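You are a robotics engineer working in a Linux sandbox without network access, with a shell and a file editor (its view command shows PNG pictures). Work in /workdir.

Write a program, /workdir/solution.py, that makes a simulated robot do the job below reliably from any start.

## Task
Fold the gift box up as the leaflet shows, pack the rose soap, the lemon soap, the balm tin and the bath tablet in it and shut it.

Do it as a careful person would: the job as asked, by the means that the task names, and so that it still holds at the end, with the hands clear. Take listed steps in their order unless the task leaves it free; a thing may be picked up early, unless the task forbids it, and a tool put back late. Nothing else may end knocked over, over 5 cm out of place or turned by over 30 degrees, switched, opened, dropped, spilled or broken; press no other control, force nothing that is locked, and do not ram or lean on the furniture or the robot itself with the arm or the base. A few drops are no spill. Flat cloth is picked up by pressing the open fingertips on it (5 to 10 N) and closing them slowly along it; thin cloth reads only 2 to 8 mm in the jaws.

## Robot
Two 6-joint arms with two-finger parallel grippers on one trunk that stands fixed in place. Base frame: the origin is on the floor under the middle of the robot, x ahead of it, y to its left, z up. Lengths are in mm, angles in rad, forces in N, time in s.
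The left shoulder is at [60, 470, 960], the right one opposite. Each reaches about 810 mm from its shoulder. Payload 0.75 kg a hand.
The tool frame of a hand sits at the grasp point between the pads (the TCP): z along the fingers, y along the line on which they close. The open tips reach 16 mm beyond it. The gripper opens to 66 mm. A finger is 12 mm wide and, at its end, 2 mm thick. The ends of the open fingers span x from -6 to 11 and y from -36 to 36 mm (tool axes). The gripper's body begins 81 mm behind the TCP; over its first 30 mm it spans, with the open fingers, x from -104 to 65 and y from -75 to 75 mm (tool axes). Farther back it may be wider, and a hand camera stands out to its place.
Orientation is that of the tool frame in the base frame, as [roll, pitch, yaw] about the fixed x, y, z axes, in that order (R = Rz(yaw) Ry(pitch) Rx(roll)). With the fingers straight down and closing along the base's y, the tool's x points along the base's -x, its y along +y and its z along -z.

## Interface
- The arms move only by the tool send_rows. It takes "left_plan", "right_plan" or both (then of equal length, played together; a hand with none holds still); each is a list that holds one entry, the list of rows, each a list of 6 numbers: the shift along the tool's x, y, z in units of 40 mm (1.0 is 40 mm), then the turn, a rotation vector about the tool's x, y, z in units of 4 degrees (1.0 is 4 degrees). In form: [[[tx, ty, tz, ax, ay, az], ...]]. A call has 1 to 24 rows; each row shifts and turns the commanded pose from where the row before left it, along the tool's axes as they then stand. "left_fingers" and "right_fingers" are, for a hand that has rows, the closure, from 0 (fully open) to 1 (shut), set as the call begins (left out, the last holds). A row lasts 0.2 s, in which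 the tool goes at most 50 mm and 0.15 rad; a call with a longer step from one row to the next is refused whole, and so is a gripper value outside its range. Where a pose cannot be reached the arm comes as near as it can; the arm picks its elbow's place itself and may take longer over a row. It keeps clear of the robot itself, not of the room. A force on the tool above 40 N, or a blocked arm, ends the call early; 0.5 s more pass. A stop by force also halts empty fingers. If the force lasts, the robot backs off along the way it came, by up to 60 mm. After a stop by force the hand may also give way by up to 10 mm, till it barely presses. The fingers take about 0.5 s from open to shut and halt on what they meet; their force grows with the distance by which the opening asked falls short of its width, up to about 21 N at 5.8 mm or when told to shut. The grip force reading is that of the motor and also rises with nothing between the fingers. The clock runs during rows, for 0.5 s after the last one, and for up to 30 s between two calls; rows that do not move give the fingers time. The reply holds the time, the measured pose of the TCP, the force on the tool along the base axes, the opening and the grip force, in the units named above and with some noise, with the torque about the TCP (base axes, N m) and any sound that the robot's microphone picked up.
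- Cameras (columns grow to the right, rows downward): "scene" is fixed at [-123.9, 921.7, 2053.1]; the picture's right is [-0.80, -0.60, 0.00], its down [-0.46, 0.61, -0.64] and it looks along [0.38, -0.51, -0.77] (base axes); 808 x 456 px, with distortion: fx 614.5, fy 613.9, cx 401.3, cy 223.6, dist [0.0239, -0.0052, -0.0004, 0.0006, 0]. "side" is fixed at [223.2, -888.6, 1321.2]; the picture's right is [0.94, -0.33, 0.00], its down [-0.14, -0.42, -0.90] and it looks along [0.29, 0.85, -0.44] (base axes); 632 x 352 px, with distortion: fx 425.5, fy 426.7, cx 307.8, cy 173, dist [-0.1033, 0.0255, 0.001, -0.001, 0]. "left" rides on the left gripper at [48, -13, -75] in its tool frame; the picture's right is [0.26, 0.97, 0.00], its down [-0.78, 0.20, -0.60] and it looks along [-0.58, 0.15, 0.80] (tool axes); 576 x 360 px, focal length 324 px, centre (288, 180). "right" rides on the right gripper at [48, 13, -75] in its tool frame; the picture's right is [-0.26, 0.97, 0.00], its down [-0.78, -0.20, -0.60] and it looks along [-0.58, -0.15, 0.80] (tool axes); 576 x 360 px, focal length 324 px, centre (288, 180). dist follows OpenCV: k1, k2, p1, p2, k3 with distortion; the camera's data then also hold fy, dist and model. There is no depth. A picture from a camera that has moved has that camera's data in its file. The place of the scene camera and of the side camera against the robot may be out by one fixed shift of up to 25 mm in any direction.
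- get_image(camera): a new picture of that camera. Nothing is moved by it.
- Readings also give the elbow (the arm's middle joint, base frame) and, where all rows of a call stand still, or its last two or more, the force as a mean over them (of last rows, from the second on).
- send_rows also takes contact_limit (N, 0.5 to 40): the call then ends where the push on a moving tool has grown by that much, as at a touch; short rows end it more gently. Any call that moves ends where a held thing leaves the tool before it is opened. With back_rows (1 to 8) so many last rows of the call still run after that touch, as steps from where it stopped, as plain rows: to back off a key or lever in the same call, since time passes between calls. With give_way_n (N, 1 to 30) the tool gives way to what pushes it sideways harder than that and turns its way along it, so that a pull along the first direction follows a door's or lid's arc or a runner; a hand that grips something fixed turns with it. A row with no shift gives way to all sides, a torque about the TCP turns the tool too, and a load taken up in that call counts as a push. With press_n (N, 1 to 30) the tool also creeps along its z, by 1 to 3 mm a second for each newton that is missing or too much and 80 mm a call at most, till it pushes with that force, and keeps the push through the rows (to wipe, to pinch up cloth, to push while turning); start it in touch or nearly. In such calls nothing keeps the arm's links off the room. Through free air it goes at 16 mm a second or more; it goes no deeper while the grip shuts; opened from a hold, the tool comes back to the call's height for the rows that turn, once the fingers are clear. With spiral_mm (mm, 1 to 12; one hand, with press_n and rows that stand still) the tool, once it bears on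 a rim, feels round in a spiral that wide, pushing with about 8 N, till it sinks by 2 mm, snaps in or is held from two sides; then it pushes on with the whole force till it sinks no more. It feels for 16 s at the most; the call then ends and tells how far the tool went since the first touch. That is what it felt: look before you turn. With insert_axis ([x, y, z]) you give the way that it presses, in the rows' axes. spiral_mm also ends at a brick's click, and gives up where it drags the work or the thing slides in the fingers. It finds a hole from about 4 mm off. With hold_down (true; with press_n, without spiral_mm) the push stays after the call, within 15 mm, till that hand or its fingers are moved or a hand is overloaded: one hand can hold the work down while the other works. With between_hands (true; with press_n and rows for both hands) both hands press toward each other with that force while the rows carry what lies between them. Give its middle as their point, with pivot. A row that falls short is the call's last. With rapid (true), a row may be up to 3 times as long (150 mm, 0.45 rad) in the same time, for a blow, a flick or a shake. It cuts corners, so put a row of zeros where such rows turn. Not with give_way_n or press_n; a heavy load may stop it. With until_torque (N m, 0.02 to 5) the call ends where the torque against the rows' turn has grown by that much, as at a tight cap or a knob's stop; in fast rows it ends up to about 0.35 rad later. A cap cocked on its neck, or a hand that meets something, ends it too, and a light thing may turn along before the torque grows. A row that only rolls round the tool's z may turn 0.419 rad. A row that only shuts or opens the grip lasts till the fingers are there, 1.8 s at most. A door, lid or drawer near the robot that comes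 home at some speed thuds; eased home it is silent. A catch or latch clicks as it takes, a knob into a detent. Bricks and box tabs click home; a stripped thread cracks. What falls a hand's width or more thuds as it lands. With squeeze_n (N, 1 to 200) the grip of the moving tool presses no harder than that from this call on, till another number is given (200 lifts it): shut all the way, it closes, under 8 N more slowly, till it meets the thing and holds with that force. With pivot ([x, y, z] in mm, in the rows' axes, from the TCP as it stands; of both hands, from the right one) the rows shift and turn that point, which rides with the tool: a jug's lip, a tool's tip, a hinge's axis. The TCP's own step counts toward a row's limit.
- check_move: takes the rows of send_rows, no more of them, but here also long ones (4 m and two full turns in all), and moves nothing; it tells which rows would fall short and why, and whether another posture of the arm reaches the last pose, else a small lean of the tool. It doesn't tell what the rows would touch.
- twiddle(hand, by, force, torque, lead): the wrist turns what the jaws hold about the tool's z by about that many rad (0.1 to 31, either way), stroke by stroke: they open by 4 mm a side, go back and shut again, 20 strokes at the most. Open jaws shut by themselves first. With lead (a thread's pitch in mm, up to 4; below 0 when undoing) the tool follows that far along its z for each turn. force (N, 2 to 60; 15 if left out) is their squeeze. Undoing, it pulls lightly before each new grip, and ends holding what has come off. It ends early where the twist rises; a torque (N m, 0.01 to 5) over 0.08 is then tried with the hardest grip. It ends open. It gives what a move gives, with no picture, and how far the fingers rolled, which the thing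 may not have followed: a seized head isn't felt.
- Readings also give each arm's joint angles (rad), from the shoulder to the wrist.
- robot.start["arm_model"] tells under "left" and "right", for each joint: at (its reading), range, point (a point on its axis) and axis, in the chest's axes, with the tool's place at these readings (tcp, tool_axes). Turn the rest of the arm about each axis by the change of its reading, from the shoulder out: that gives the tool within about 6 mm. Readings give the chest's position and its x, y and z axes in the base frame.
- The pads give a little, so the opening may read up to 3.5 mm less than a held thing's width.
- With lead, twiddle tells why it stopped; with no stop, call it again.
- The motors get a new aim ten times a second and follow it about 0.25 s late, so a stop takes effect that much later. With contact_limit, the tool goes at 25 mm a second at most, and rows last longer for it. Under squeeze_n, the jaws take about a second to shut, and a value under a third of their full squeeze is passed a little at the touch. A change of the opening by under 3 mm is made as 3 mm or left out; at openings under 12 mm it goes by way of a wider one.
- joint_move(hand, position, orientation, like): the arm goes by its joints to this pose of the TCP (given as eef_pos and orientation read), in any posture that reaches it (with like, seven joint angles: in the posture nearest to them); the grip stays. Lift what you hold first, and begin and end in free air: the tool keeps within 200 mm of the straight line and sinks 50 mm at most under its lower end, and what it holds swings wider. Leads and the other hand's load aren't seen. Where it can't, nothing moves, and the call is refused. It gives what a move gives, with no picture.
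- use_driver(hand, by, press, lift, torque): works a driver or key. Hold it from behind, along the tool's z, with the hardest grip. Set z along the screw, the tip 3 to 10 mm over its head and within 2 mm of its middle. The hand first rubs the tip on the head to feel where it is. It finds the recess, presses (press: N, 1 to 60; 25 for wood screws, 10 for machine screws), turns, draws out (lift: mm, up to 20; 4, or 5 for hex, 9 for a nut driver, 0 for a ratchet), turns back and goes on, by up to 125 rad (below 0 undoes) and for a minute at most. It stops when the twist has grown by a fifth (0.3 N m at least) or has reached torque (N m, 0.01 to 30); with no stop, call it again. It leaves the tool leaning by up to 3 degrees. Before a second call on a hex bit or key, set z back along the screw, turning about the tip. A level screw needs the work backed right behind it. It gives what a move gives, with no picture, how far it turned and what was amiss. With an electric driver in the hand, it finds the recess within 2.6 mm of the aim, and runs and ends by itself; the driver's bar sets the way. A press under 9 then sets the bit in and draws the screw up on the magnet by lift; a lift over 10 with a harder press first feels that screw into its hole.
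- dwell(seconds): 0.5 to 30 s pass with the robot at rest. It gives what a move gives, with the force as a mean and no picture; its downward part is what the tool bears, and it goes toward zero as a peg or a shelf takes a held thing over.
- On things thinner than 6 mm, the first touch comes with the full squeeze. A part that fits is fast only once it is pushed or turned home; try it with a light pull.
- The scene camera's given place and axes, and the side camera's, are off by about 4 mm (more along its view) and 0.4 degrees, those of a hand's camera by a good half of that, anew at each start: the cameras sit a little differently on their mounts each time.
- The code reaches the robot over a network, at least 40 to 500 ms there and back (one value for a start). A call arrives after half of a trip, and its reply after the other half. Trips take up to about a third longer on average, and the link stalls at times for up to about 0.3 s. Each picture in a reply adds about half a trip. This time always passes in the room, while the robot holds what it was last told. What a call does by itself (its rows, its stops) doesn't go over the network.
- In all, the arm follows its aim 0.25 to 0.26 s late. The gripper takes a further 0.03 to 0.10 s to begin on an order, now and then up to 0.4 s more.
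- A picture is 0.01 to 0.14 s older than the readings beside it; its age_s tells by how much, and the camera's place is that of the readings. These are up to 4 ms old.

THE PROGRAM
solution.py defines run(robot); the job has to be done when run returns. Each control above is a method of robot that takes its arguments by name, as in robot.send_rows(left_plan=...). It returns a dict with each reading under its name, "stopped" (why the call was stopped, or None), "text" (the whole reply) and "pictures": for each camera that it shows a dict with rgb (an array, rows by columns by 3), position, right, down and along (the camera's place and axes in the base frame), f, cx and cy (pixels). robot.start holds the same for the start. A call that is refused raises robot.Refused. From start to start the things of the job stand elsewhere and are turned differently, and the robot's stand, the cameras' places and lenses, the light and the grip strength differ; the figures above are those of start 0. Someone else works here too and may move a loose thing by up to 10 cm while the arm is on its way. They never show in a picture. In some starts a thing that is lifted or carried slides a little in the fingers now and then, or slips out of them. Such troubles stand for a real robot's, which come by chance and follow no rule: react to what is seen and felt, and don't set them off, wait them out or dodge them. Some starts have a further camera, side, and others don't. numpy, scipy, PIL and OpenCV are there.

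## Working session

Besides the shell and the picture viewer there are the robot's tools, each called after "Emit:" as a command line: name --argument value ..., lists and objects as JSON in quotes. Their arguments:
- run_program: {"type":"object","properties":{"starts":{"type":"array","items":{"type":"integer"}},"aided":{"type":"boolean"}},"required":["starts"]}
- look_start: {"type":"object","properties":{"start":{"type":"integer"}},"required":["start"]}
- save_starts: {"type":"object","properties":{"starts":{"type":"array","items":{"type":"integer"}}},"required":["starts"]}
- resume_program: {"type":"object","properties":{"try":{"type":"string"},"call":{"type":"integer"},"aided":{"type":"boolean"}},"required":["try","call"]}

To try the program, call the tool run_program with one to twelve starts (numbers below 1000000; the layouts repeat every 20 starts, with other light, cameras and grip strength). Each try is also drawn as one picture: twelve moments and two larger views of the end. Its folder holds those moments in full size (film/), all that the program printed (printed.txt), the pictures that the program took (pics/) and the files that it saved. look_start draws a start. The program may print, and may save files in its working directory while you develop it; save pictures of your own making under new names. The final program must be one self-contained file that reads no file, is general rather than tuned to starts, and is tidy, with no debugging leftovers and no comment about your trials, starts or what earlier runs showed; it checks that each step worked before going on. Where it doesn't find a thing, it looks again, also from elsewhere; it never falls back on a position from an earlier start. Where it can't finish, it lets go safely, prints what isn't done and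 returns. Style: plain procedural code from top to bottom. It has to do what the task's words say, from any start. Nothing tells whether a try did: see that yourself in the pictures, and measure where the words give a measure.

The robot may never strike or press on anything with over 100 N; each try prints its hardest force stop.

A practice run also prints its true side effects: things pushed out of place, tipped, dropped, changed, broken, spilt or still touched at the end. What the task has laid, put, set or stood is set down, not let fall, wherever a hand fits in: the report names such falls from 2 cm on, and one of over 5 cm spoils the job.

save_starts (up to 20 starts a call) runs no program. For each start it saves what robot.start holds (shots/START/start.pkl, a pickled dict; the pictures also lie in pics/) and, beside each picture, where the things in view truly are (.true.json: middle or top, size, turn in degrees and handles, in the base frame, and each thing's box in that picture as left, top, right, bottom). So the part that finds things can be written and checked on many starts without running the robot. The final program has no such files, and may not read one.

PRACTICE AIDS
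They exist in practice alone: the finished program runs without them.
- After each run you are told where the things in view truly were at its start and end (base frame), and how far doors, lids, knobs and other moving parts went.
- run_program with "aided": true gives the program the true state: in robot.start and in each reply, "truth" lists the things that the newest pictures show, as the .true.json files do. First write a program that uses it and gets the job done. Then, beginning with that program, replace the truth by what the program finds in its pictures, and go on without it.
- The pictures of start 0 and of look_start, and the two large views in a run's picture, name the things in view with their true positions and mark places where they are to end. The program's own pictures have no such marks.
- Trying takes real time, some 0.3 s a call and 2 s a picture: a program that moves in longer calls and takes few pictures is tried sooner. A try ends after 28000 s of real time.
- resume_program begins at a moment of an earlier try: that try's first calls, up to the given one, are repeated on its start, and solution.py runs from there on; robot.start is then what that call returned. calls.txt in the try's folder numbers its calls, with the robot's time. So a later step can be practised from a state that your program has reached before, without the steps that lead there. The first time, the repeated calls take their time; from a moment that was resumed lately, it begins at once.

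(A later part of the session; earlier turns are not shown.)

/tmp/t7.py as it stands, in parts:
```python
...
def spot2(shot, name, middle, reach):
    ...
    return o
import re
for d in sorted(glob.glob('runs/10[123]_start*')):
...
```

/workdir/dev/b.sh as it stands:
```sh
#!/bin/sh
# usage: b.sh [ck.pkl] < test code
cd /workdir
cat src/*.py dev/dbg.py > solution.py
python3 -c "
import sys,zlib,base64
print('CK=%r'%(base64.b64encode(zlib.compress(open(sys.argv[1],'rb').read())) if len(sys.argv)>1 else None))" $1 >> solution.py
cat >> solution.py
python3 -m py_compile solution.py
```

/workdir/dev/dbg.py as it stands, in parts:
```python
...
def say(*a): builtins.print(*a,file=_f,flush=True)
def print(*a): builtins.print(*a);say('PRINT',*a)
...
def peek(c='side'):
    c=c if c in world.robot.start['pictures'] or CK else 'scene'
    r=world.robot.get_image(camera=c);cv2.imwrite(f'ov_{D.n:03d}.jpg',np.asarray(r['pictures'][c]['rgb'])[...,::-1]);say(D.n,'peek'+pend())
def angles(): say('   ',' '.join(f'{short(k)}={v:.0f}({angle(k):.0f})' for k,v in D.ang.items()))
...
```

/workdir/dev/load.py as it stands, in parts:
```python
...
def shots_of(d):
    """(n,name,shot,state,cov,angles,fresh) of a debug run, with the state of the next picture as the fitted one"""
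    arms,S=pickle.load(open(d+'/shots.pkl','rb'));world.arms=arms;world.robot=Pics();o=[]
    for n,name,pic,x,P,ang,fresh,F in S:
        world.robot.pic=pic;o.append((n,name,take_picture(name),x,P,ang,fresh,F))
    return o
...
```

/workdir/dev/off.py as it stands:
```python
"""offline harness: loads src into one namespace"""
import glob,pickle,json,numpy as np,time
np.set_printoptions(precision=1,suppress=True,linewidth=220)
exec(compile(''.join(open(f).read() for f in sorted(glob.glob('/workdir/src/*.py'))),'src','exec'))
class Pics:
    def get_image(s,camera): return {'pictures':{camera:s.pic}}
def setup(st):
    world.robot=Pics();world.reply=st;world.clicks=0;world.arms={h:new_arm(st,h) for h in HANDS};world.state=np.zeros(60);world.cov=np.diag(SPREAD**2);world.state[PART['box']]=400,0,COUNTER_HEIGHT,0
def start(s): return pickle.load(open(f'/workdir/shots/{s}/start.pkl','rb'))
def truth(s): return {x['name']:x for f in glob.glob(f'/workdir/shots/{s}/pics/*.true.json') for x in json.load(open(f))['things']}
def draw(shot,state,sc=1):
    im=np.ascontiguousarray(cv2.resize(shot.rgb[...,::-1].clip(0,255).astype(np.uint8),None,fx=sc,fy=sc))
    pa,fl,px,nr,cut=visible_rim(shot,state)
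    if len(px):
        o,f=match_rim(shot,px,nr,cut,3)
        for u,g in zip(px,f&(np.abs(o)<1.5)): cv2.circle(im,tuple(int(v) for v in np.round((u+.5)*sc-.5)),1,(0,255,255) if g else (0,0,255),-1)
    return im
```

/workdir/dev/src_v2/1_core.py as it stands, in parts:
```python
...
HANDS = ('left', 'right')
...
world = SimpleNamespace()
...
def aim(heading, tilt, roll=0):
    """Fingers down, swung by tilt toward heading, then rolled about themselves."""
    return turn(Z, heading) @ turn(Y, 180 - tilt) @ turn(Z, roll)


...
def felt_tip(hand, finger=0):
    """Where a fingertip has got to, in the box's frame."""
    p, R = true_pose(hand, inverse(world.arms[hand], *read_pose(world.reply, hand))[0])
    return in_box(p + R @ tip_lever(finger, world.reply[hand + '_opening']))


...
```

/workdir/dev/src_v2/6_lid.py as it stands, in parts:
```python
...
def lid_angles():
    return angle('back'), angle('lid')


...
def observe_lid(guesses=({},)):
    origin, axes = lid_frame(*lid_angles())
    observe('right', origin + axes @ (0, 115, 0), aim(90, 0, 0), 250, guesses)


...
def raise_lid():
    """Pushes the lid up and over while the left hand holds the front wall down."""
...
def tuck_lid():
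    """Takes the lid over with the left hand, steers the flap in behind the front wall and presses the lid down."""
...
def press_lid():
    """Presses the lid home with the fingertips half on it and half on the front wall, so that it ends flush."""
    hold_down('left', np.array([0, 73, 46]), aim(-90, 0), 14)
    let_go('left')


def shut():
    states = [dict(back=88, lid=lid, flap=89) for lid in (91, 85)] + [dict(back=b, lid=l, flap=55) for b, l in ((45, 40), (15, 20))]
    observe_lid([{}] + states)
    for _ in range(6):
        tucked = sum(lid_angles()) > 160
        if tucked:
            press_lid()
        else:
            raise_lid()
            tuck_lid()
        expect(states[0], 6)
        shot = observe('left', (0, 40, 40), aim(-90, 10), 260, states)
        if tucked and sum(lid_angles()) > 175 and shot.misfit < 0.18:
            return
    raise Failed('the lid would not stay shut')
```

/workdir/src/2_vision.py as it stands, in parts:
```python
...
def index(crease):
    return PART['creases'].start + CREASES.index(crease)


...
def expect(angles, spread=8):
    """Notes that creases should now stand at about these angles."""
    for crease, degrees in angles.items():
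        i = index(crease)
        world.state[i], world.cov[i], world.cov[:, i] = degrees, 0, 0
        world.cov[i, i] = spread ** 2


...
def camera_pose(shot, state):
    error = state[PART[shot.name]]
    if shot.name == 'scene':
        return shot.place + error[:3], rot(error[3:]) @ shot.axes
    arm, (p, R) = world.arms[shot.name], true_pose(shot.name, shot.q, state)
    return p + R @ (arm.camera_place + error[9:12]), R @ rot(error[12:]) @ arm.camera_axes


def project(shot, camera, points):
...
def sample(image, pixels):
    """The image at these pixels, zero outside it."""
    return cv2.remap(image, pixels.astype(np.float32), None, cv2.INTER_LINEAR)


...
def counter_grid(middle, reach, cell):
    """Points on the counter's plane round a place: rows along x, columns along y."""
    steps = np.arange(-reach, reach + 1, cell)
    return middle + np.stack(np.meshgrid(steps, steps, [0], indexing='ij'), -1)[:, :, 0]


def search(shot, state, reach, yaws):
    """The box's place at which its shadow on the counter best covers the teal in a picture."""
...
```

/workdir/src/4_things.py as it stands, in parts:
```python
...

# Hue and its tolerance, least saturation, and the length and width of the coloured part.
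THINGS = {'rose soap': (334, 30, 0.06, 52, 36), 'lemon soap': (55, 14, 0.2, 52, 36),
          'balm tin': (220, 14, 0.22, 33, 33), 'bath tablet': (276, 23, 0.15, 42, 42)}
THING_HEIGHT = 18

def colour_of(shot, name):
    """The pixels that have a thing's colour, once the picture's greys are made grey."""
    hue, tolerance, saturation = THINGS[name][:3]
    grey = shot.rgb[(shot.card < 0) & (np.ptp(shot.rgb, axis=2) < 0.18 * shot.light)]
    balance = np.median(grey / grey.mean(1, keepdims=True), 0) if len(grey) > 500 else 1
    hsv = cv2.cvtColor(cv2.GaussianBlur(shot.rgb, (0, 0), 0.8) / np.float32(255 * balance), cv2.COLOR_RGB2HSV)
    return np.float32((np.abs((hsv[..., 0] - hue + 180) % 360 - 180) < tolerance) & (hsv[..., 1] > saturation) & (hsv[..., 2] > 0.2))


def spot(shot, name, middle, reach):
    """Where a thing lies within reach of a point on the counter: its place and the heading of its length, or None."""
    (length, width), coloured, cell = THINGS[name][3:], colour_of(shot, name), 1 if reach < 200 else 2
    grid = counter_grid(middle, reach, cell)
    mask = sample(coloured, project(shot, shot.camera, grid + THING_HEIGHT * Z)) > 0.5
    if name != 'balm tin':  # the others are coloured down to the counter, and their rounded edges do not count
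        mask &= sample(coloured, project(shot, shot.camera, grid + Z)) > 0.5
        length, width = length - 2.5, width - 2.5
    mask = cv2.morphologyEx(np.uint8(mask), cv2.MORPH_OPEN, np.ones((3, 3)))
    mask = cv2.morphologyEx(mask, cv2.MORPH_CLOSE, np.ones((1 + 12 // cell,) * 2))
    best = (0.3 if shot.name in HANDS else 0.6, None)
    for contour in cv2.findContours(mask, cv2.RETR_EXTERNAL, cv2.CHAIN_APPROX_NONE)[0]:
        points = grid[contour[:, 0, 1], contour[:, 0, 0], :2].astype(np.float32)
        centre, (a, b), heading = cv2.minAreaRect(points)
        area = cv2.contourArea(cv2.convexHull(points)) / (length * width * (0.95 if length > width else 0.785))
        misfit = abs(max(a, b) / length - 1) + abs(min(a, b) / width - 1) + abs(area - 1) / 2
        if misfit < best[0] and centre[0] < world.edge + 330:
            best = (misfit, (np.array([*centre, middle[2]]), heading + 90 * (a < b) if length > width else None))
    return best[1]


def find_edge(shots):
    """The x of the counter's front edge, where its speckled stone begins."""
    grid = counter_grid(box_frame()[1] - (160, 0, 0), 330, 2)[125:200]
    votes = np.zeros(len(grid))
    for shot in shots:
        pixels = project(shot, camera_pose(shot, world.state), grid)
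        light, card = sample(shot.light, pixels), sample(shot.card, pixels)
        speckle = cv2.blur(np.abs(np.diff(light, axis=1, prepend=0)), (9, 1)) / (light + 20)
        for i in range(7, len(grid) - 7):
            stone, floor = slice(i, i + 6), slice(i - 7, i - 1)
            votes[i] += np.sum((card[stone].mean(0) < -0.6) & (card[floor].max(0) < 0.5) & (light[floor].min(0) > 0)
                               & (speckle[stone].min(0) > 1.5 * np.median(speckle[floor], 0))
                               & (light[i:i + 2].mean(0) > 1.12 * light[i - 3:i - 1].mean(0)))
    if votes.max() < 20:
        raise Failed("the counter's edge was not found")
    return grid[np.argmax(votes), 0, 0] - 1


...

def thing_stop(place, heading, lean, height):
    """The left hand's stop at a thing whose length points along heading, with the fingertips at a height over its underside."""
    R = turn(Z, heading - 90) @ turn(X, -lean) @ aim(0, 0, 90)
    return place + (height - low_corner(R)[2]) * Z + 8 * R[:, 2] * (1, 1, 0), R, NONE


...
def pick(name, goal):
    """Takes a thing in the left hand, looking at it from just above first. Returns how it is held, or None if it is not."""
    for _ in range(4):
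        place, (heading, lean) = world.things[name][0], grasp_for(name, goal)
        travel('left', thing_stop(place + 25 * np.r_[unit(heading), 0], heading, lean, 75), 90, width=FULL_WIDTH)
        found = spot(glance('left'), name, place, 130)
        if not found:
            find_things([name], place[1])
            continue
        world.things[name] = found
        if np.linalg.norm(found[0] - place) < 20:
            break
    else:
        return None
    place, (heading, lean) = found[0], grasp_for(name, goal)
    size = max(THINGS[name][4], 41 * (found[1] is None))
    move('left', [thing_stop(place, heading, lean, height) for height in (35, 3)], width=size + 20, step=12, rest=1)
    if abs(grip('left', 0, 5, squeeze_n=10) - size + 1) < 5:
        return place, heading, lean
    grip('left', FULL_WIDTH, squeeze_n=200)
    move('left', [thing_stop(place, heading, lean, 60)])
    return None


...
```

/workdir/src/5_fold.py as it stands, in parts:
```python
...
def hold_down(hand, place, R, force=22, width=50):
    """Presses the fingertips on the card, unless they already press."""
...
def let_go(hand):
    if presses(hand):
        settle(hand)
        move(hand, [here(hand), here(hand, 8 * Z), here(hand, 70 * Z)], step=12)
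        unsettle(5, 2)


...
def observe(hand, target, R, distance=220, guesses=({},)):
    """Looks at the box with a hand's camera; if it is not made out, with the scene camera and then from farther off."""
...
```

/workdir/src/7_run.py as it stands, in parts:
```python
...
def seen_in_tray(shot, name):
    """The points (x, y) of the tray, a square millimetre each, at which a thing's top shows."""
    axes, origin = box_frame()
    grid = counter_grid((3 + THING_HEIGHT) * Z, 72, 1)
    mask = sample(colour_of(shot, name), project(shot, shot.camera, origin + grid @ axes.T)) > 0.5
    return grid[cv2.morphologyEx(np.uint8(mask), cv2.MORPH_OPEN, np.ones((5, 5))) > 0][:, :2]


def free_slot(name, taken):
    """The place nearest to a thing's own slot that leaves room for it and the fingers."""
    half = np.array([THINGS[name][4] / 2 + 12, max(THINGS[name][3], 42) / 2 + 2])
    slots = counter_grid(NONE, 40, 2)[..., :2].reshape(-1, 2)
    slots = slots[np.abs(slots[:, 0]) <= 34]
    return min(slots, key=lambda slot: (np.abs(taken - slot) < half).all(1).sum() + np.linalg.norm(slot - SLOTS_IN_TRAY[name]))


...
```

```bash
cd /workdir && sh dev/b.sh runs/104_start35/ck_12.pkl <<'E'
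def test(robot):
    observe_lid([{}]);raise_lid();tuck_lid()
    states = [dict(back=88, lid=lid, flap=89) for lid in (91, 85)]
    def chk():
        expect(states[0], 6);observe('left', (0, 40, 40), aim(-90, 10), 260, states);say(lid_angles());angles()
    chk()
    hold_down('left', np.array([0, 73, 46]), aim(-90, 0), 14);peek();say(felt_tip('left'));let_go('left');chk()
    hold_down('left', np.array([0, 66, 46]), aim(-90, 0), 14);peek();say(felt_tip('left'));let_go('left');chk()
E
```

```text
(no output)
```

Emit:
resume_program --try "104_start35" --call 385 --aided true

```text
start 35: the program ran to its end; ended at 992 s after 41 calls; force stops 0; side effects: none; picture: runs/105_start35/film.png
truly, at the start (base frame, mm): gift box middle [483.0, -256.0, 839.0], turned 173.0 degrees; rose soap middle [501.0, 59.0, 847.0], turned -84.0 degrees; gift box inside top [483.0, -258.0, 841.0], turned 173.0 degrees; lemon soap middle [409.0, -14.0, 847.0], turned -92.0 degrees; balm tin middle [491.0, -19.0, 847.0], turned -10.0 degrees; bath tablet middle [410.0, 87.0, 847.0], turned -19.0 degrees; gift box right front ear middle [398.0, -140.0, 839.0], turned to -0.0 degrees (shut 90.0, open 0.0); gift box right side middle [386.0, -245.0, 839.0], turned to 0.0 degrees (shut 90.0, open 0.0); UV steriliser start button middle [593.0, 150.0, 868.0], slid to -0.0 (shut 0.0, open 2.0); gift box front wall middle [495.0, -154.0, 839.0], turned to -0.0 degrees (shut 90.0, open 0.0); gift box wall top middle [498.0, -129.0, 839.0], turned to 0.0 degrees (shut 90.0, open 0.0); gift box right back ear middle [374.0, -347.0, 839.0], turned to 0.0 degrees (shut 90.0, open 0.0); gift box inner wall middle [501.0, -105.0, 839.0], turned to 0.0 degrees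 (shut 90.0, open 0.0); UV steriliser lid middle [649.0, 220.0, 905.0], turned to -0.0 degrees (shut 0.0, open 105.0); gift box back wall middle [471.0, -359.0, 839.0], turned to -0.0 degrees (shut 90.0, open 0.0); UV steriliser middle [650.0, 220.0, 868.0], turned -90.0 degrees
truly, at the end (base frame, mm): gift box wall top middle [396.0, 123.0, 883.0], turned to 83.1 degrees (shut 90.0, open 0.0); gift box lid flap middle [396.0, 115.0, 866.0], turned to 87.3 degrees (shut 90.0, open 0.0); gift box front wall middle [396.0, 127.0, 861.0], turned to 89.3 degrees (shut 90.0, open 0.0); gift box inner wall middle [396.0, 120.0, 862.0], turned to 95.9 degrees (shut 90.0, open 0.0); gift box lid middle [396.0, 38.0, 883.0], turned to 92.2 degrees (shut 90.0, open 0.0); gift box right lid wing middle [324.0, 40.0, 867.0], turned to 87.7 degrees (shut 90.0, open 0.0); gift box right side middle [319.0, 44.0, 861.0], turned to 89.0 degrees (shut 90.0, open 0.0); gift box left lid wing middle [468.0, 42.0, 867.0], turned to 91.7 degrees (shut 90.0, open 0.0); gift box left side middle [473.0, 46.0, 861.0], turned to 89.0 degrees (shut 90.0, open 0.0); gift box back wall middle [397.0, -38.0, 861.0], turned to 87.5 degrees (shut 90.0, open 0.0); UV steriliser start button middle [593.0, 150.0, 868.0], slid to -0.0 (shut 0.0, open 2.0); UV steriliser lid middle [649.0, 220.0, 905.0], turned to -0.0 degrees (shut 0.0, open 105.0); UV steriliser middle [650.0, 220.0, 868.0], turned -90.0 degrees; make-up drawer middle [500.0, 77.0, 703.0], slid to 0.0 (shut 0.0, open 360.0); make-up brush middle [674.0, 65.0, 849.0], turned -90.0 degrees; wax pot's bail middle [625.0, -580.0, 899.0], turned to -0.0 degrees (shut 0.0, open 180.0)
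truly, parts that move: gift box right front ear turns from 90 (shut) to 0 (open) degrees: -0 at the start, -70.7 to 166.6 on the way, 89.5 at the end; gift box right side turns from 90 (shut) to 0 (open) degrees: 0 at the start, 0 to 158.4 on the way, 89 at the end; UV steriliser start button slides from 0 (shut) to 2 (open) mm: -0 at the start, -0 to -0 on the way, -0 at the end; gift box front wall turns from 90 (shut) to 0 (open) degrees: -0 at the start, -0 to 91.7 on the way, 89.3 at the end; gift box wall top turns from 90 (shut) to 0 (open) degrees: 0 at the start, -0.1 to 121.7 on the way, 83.1 at the end; gift box right back ear turns from 90 (shut) to 0 (open) degrees: 0 at the start, -66.4 to 165.6 on the way, 89.2 at the end; gift box inner wall turns from 90 (shut) to 0 (open) degrees: 0 at the start, -0.1 to 108.1 on the way, 95.9 at the end; UV steriliser lid turns from 0 (shut) to 105 (open) degrees: -0 at the start, -0 to -0 on the way, -0 at the end
```

```bash
cd /workdir && tail -22 runs/105*/out.txt | cut -c1-260; ls runs/105*/ov*
```

```text
406 l[0 22 76] e[-10 -7 5] o48 flap=121 lid=69
407 l[0 26 60] e[-10 -8 5] o48 flap=124 lid=79
408 l[0 26 58] e[-9 -8 10] o53 back=87 flap=107
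409 l[0 27 54] e[-4 2 0] o46 box(396,44 y0 t0) flap=89 lid=89
410 l[0 20 116] e[0 4 5] o46
414 LOOK left n2 hits221 0.89 m0.06 s[163, 161] [386.3  43.  839.2   0.7] lid=85/89
(np.float64(90.14269261013561), np.float64(84.59206705204099))
    near=89(90) nbe=90(88) nfe=89(89) far=89(89) front=88(88) back=87(90) fbe=90(87) ffe=90(89) inner=98(95) top=80(84) flap=89(89) lid=89(85) nw=88(87) fw=92(93)
416 l[0 70 46] e[-1 4 -1] o50 top=83 inner=96
417 peek
[-1.  74.7 45.3]
418 l[-1 75 115] e[-2 1 5] o50
420 LOOK left n2 hits217 0.87 m0.06 s[154, 154] [386.4  43.6 839.5   0.8] lid=85/89
(np.float64(90.11062927677754), np.float64(85.02624182161267))
    near=89(90) nbe=90(88) nfe=89(89) far=89(89) front=88(88) back=87(90) fbe=90(87) ffe=90(89) inner=96(95) top=83(84) flap=89(89) lid=89(85) nw=88(87) fw=92(93)
422 l[0 63 46] e[-1 4 -1] o50 flap=87 lid=92
423 peek
[-0.6 67.9 45.1]
424 l[-1 68 115] e[-2 1 6] o50
426 LOOK left n2 hits232 0.91 m0.07 s[167, 165] [386.9  43.8 839.7   0.8] lid=88/92
(np.float64(90.95276683572922), np.float64(87.59568108968631))
    near=89(90) nbe=90(88) nfe=89(89) far=89(90) front=88(88) back=87(91) fbe=90(87) ffe=90(89) inner=96(95) top=83(84) flap=87(89) lid=92(88) nw=88(87) fw=92(93)
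runs/105_start35/ov_388.jpg
runs/105_start35/ov_414.jpg
runs/105_start35/ov_417.jpg
runs/105_start35/ov_420.jpg
runs/105_start35/ov_423.jpg
runs/105_start35/ov_426.jpg
```

```bash
cd /workdir && cat > /tmp/t8.py <<'E'
import sys;sys.path.insert(0,'/workdir/dev');from off import *
for f in sorted(glob.glob('runs/10[1-4]_*/ck_13.pkl')):
    w,n,ang,box=pickle.load(open(f,'rb'));vars(world).update(w);print(f[5:16],round(sum(lid_angles()),1),round(ang['back']+ang['lid']),end=' | ')
E
python3 /tmp/t8.py; echo; sed -n '/checkpoint 11/,/^## 11/p' runs/104_start33/out.txt | cut -c1-150 | head -40
```

```text
101_start10 178.0 180 | 101_start16 178.4 180 | 101_start9/ 178.6 179 | 102_start21 178.1 180 | 102_start23 178.4 180 | 102_start26 180.5 178 | 102_start38 178.1 179 | 103_start24 180.0 178 | 103_start28 178.9 181 | 103_start37 178.4 179 | 104_start22 179.8 180 | 104_start27 178.0 178 | 104_start32 177.9 180 | 104_start33 175.3 175 | 104_start35 175.0 175 | 104_start39 180.3 179 | 
== checkpoint 11 call 315
316 l[3 -8 76] e[0 0 1] o50
319 l[0 78 22] e[1 1 0] o44
320 grip l 0->8.4 box(368,-45 y-5 t6) top=86
321 l[0 78 22] e[1 2 -2] o8 box(389,38 y0 t6)
322 grip l 44->44.4 box(390,37 y0 t0) inner=94
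325 LOOK left n1 hits109 0.76 m0.01 s[-26] [389.9  38.5 837.7  -0. ] 
327 LOOK left n1 hits162 0.84 m0.01 s[-1] [390.1  38.5 837.6  -0.1] 
-- pick lemon soap
330 l[-87 251 4] e[1 1 0] o56
331 grip l 0->35.4
333 grip l 51->51.2
334 l[-30 -33 67] e[0 0 0] o51 box(388,37 y0 t0)
336 LOOK left n1 hits157 0.83 m0.05 s[-63] [389.2  38.8 837.6  -0.1] 
-- pick rose soap
-- find_things
-- find_things
-- find_things
-- find_things
-- pick rose soap
-- find_things
-- find_things
-- find_things
-- find_things
-- pick rose soap
-- find_things
-- find_things
-- find_things
-- find_things
-- pick rose soap
-- find_things
-- find_things
-- find_things
-- find_things
-- pick rose soap
-- find_things
-- find_things
-- find_things
-- find_things
FAILED the rose soap could not be carried
```

```bash
cd /workdir && cat > /tmp/t9.py <<'E'
exec(open('/tmp/t7.py').read().split('import re')[0])
S=shots_of('runs/104_start33');ims=[]
for n,name,sh,x,*_ in S:
    if 336<n<348 or 505<n<535:
        world.state=x;sh.camera=camera_pose(sh,x);print(n,name,spot2(sh,'rose soap',np.array([430,290,x[44]]),130))
        if n<342: ims.append(np.vstack([sh.rgb[...,::-1],np.repeat(colour_of(sh,'rose soap')[...,None]*255,3,2)]).astype(np.uint8))
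cv2.imwrite('v/a.png',np.hstack(ims))
E
python3 /tmp/t9.py
```

```text
338 left [([459.0, 297.0], 62.0, 36.0, 1.25, 0.45)]
340 left [([457.0, 290.0], 53.0, 36.0, 1.15, 0.22)]
342 left [([458.0, 298.0], 63.0, 37.0, 1.29, 0.52)]
344 left [([457.0, 290.0], 52.6, 36.2, 1.15, 0.22)]
346 left [([458.0, 298.0], 63.0, 37.0, 1.28, 0.52)]
506 scene [([458.0, 289.0], 54.0, 37.0, 1.21, 0.3)]
508 left []
510 left [([459.0, 298.0], 65.0, 36.0, 1.3, 0.54)]
512 left [([458.0, 289.0], 54.0, 37.0, 1.17, 0.28)]
514 left [([459.0, 298.0], 65.0, 36.0, 1.3, 0.54)]
516 left [([458.0, 290.0], 53.7, 36.1, 1.16, 0.24)]
518 left [([459.0, 298.0], 65.0, 36.0, 1.31, 0.54)]
520 left [([458.0, 290.0], 53.0, 37.0, 1.16, 0.25)]
522 left [([459.0, 298.0], 66.0, 36.0, 1.3, 0.56)]
524 left [([458.0, 290.0], 53.6, 36.3, 1.15, 0.24)]
526 left [([458.0, 299.0], 66.0, 37.0, 1.32, 0.6)]
528 left [([458.0, 290.0], 53.0, 36.0, 1.15, 0.22)]
530 left [([458.0, 298.0], 65.0, 37.0, 1.32, 0.58)]
532 left [([458.0, 290.0], 53.0, 37.0, 1.16, 0.26)]
534 left [([458.0, 290.0], 50.0, 37.0, 1.12, 0.17)]
```

View /workdir/v/a.png

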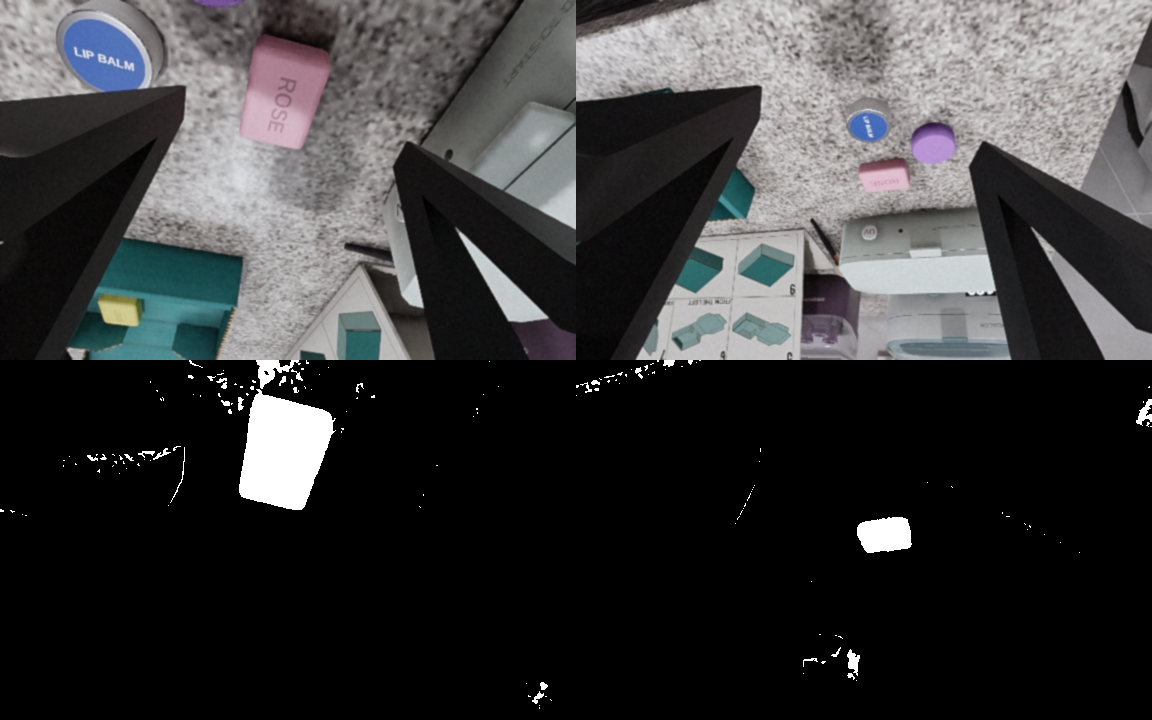

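```bash
cd /workdir && python3 - <<'E'
p='src/4_things.py';s=open(p).read()
a=s.index('def colour_of');b=s.index('def find_edge')
s=s[:a]+'''def colour_of(shot, name):
    """By how much each pixel of a thing's hue passes its least saturation, once the picture's greys are made grey."""
    hue, tolerance, saturation = THINGS[name][:3]
    grey = shot.rgb[(shot.card < 0) & (np.ptp(shot.rgb, axis=2) < 0.18 * shot.light)]
    balance = np.median(grey / grey.mean(1, keepdims=True), 0) if len(grey) > 500 else 1
    hsv = cv2.cvtColor(cv2.GaussianBlur(shot.rgb, (0, 0), 0.8) / np.float32(255 * balance), cv2.COLOR_RGB2HSV)
    return (hsv[..., 1] - saturation) * ((np.abs((hsv[..., 0] - hue + 180) % 360 - 180) < tolerance) & (hsv[..., 2] > 0.2))


def shows(shot, coloured, points):
    return sample(np.float32(coloured), project(shot, shot.camera, points)) > 0.5


def spot(shot, name, middle, reach):
    """Where a thing lies within reach of a point on the counter: its place and the heading of its length, or None."""
    (length, width), colour, cell = THINGS[name][3:], colour_of(shot, name), 1 if reach < 200 else 2
    grid, contours = counter_grid(middle, reach, cell), []
    for margin in (0, 0.06, 0.12):  # the stricter ones leave out the tint that a thing casts on the counter
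        mask = shows(shot, colour > margin, grid + THING_HEIGHT * Z)
        if name != 'balm tin':  # the others are coloured down to the counter
            mask &= shows(shot, colour > margin, grid + Z)
        mask = cv2.morphologyEx(np.uint8(mask), cv2.MORPH_OPEN, np.ones((3, 3)))
        mask = cv2.morphologyEx(mask, cv2.MORPH_CLOSE, np.ones((1 + 12 // cell,) * 2))
        contours += cv2.findContours(mask, cv2.RETR_EXTERNAL, cv2.CHAIN_APPROX_NONE)[0]
    best = (0.3 if shot.name in HANDS else 0.6, None)
    for contour in contours:
        points = grid[contour[:, 0, 1], contour[:, 0, 0], :2].astype(np.float32)
        centre, (a, b), heading = cv2.minAreaRect(points)
        area = cv2.contourArea(cv2.convexHull(points)) / (length * width * (0.95 if length > width else 0.785))
        misfit = abs(max(a, b) / length - 1) + abs(min(a, b) / width - 1) + abs(area - 1) / 2
        if misfit < best[0] and centre[0] < world.edge + 330:
            best = (misfit, (np.array([*centre, middle[2]]), heading + 90 * (a < b) if length > width else None))
    return best[1]


'''+s[b:]
s=s.replace("""# Hue and its tolerance, least saturation, and the length and width of the coloured part.
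THINGS = {'rose soap': (334, 30, 0.06, 52, 36), 'lemon soap': (55, 14, 0.2, 52, 36),
          'balm tin': (220, 14, 0.22, 33, 33), 'bath tablet': (276, 23, 0.15, 42, 42)}""",
"""# Hue and its tolerance, least saturation, and the length and width of the coloured part without its rounded edges.
THINGS = {'rose soap': (334, 30, 0.06, 51, 35), 'lemon soap': (55, 14, 0.2, 49.5, 34),
          'balm tin': (220, 14, 0.22, 33, 33), 'bath tablet': (276, 23, 0.15, 40, 40)}""")
s=s.replace("""    size = max(THINGS[name][4], 41 * (found[1] is None))
""","""    size = girth(name)
""")
s=s.replace('''def thing_stop(''','''def girth(name):
    return 36 if 'soap' in name else 41.5


def thing_stop(''')
open(p,'w').write(s)
p='src/7_run.py';s=open(p).read()
s=s.replace("mask = sample(colour_of(shot, name), project(shot, shot.camera, origin + grid @ axes.T)) > 0.5","mask = shows(shot, colour_of(shot, name) > 0, origin + grid @ axes.T)")
s=s.replace("half = np.array([THINGS[name][4] / 2 + 12, max(THINGS[name][3], 42) / 2 + 2])","half = np.array([girth(name) / 2 + 11, max(THINGS[name][3], girth(name)) / 2 + 2])")
open(p,'w').write(s)
p='src/6_lid.py';s=open(p).read()
s=s.replace('''    """Presses the lid home with the fingertips half on it and half on the front wall, so that it ends flush."""
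    hold_down('left', np.array([0, 73, 46]), aim(-90, 0), 14)''','''    """Presses the lid home with one fingertip till the other meets the front wall's top, so that it ends flush."""
    hold_down('left', np.array([0, 64, 46]), aim(-60, 0), 14)''')
s=s.replace("sum(lid_angles()) > 175 and","sum(lid_angles()) > 176.5 and")
open(p,'w').write(s)
E
grep -n "grip l 0->\(3\|4\)" runs/104*/out.txt | awk '{print $NF}' | cut -d'>' -f2 | sort -n | tr '\n' ' '
cat > /tmp/t10.py <<'E'
import sys;sys.path.insert(0,'/workdir/dev');from load import *
import re,time
for d in sorted(glob.glob('runs/104_start*'))+['runs/103_start37','runs/103_start24']:
    S=shots_of(d);txt=open(d+'/out.txt').read();world.edge=pickle.load(open(d+'/ck_1.pkl','rb'))[0]['edge']
    c=[int(re.search(r'checkpoint %d call (\d+)'%k,txt).group(1)) for k in (1,2,11,12)]
    looks=set(int(m) for m in re.findall(r'^(\d+) LOOK',txt,re.M));o=[]
    for n,name,sh,x,*_ in S:
        if n not in looks and name=='left' and n>26 and (n<370 or '33' not in d):
            world.state=x;sh.camera=camera_pose(sh,x);near=sh.camera
            o.append(str(n)+':'+''.join(t[:2] for t in THINGS if spot(sh,t,np.array([400,200,x[44]]),190)))
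    print(d[5:],*o)
E
python3 /tmp/t10.py; grep -n "pick\|find_th\|FAILED\|!!" runs/104_start32/out.txt | cut -c1-220 | tail -12
```

```text
35.3 35.3 35.3 35.3 35.4 35.4 35.4 35.4 35.4 35.4 35.5 35.5 35.5 35.5 35.5 35.5 35.5 35.5 35.5 35.5 35.5 35.5 35.5 35.5 38.4 38.8 39.5 39.5 39.6 39.6 39.6 39.6 39.7 39.7 39.7 39.7 40.0 40.3 40.4 40.5 40.6 40.6 40.6 40.6 40.6 40.7 40.7 41.1 104_start22 29:rolebaba 31:lebaba 38:roleba 45:le 52:ba 330:leba 340:roba 350:ba 359:ba 365:ba 367:ba
104_start27 29:rolebaba 31:roba 38:lebaba 45:ba 52:le 339:roleba 348:roba 357:ba 367:ba
104_start32 29:rolebaba 31:lebaba 38:roba 45:leba 52:ba 335:leba 345:roba 354:baba 363:ba 369: 371: 375:ba
104_start33 29:rolebaba 31:robaba 38:leba 45:leba 52:le 329:leba 338:roba 340:robaba 342:roba 344:robaba 346:roba 348:robaba 350:roba 352:robaba 354:roba 356:robaba 358:roba 360:robaba 362:roba 364:robaba 366:roba 368:robaba
104_start35 28:roba 30:ba 37:ro 44: 51: 350:leba 360:roba 369:baba 378:ba
104_start39 29:roba 31:roba 37:ro 39:roba 41:roba 48:ro 55: 62: 350:le 360:roba 369:ba 378:ba
103_start37 29:rolebaba 33:robaba 35:leba 37: 68:rolebaba 70:rolebaba 77:roba 86:robaba 88:roba 97:robaba 99:roleba 106:ba 113:le 403:lebaba 413:robaba 423:ba 432:ba
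103_start24 28:roba 30:ba 37:ro 44: 51: 344:lebaba 354:robaba 363:ba 373:ba
19:-- pick rose soap
23:-- pick lemon soap
27:-- pick balm tin
157:225 l[0 67 15] e[-4 6 -10] o17 front=89 inner=97 top=82 far=89 near=89 !!heard: click, click stopped in row 2 (left hand): the held thing left the tool; the commanded pose is now the measured one
160:FAILED a hand was stopped (stopped in row 1 (right hand): the force on the tool passed its limit at 40 N (the readings are from after the stop); the commanded pose is now the measured one)
161:231 l[-1 78 7] e[1 -1 1] o30 !!stopped in row 1 (right hand): the force on the tool passed its limit at 40 N (the readings are from after the stop); the commanded pose is now the measured one
244:-- pick lemon soap
250:-- pick rose soap
255:-- pick balm tin
260:-- pick bath tablet
264:-- pick bath tablet
265:-- find_things
```

```bash
cd /workdir && sed -n '15,33p;150,166p;255,275p' runs/104_start32/out.txt | cut -c1-170; python3 - <<'E'
import cv2,glob,numpy as np
fs=sorted(glob.glob('runs/104_start32/film/*.png'));print(len(fs))
ims=[cv2.imread(f) for f in fs[:12]]
h,w=ims[0].shape[:2]
ims=[cv2.resize(i[0:int(h*.45),int(w*.3):int(w*.62)],None,fx=1.2*808/w,fy=1.2*808/w) for i in ims]
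cv2.imwrite('v/a.png',np.vstack([np.hstack(ims[i:i+4]) for i in (0,4,8)]))
E
```

```text
-- pick bath tablet
32 l[-70 340 5] e[-1 0 0] o62
33 grip l 0->40.7
35 grip l 57->56.6
-- pick rose soap
39 l[17 329 5] e[0 1 2] o56
40 grip l 0->35.5
42 grip l 52->51.4
-- pick lemon soap
46 l[-58 249 5] e[1 0 0] o56
47 grip l 0->35.5
49 grip l 52->51.4
-- pick balm tin
53 l[13 229 5] e[-1 0 1] o61
54 grip l 0->40.0
56 grip l 56->55.9
## 1@58:pppp
== checkpoint 2 call 58
60 l[7 142 6] e[-1 1 0] o50
-- roll_front
216 l[0 50 62] e[-1 2 -2] o50 top=81 front=75
217 l[0 44 46] e[-1 3 -3] o43 top=96 inner=7 front=80 ffe=96 nfe=96 far=90 near=90
218 l[0 45 35] e[0 2 0] o39 top=88 inner=26 front=83 ffe=98 nfe=98 far=92 near=92
219 l[0 49 28] e[0 2 -2] o36 top=65 inner=70 front=87
220 l[0 54 22] e[-4 3 -17] o31 inner=60 top=97 nfe=90 ffe=90
221 l[0 60 17] e[-5 -2 -12] o25
225 l[0 67 15] e[-4 6 -10] o17 front=89 inner=97 top=82 far=89 near=89 !!heard: click, click stopped in row 2 (left hand): the held thing left the tool; the commanded pos
226 l[0 73 14] e[-5 1 -11] o11 box(382,-36 y0 t0)
227 l[0 78 13] e[-5 1 -9] o8
FAILED a hand was stopped (stopped in row 1 (right hand): the force on the tool passed its limit at 40 N (the readings are from after the stop); the commanded pose is now
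231 l[-1 78 7] e[1 -1 1] o30 !!stopped in row 1 (right hand): the force on the tool passed its limit at 40 N (the readings are from after the stop); the commanded pose is
232 l[-1 78 87] e[1 -1 2] o30
235 r[0 -56 82] e[0 0 2] o0
237 LOOK scene n1 hits352 0.81 m0.01 s[287] [380.7 -36.3 839.8   0.1] nw=5/0 nbe=89/85 fbe=90/86
239 r[0 -28 10] e[-1 0 0] o0
241 LOOK left n7 hits196 0.72 m0.02 s[91, -58, -69] [382.5 -36.7 839.6   0.3] nbe=95/85 fbe=89/86 far=93/89 nfe=84/90
-- pick balm tin
355 l[-51 250 4] e[0 -1 0] o61
356 grip l 0->39.6
358 grip l 56->55.9 box(393,41 y0 t0)
361 LOOK left n1 hits146 0.83 m0.06 s[-59] [392.5  40.5 838.9   0.8] top=84/88 inner=95/91
-- pick bath tablet
364 l[112 247 4] e[0 0 2] o62
365 grip l 0->0.0
366 grip l 66->65.9
-- pick bath tablet
-- find_things
372 l[-113 661 231] e[0 0 -1] o66 fw=90
376 l[154 328 5] e[0 -3 0] o61
377 grip l 0->41.1
379 grip l 57->57.4
382 LOOK left n1 hits153 0.84 m0.07 s[-66] [392.8  41.3 838.8   0.5] top=84/88 inner=95/91
## 11@382:pppppf
== checkpoint 12 call 382
385 LOOK right n5 hits401 1.03 m0.09 s[280, 279, -269] [391.8  41.2 838.8   0.3] 
388 l[0 71 52] e[-1 -2 1] o50 top=89
389 r[0 -308 110] e[0 4 2] o50 top=90 inner=88
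12
```

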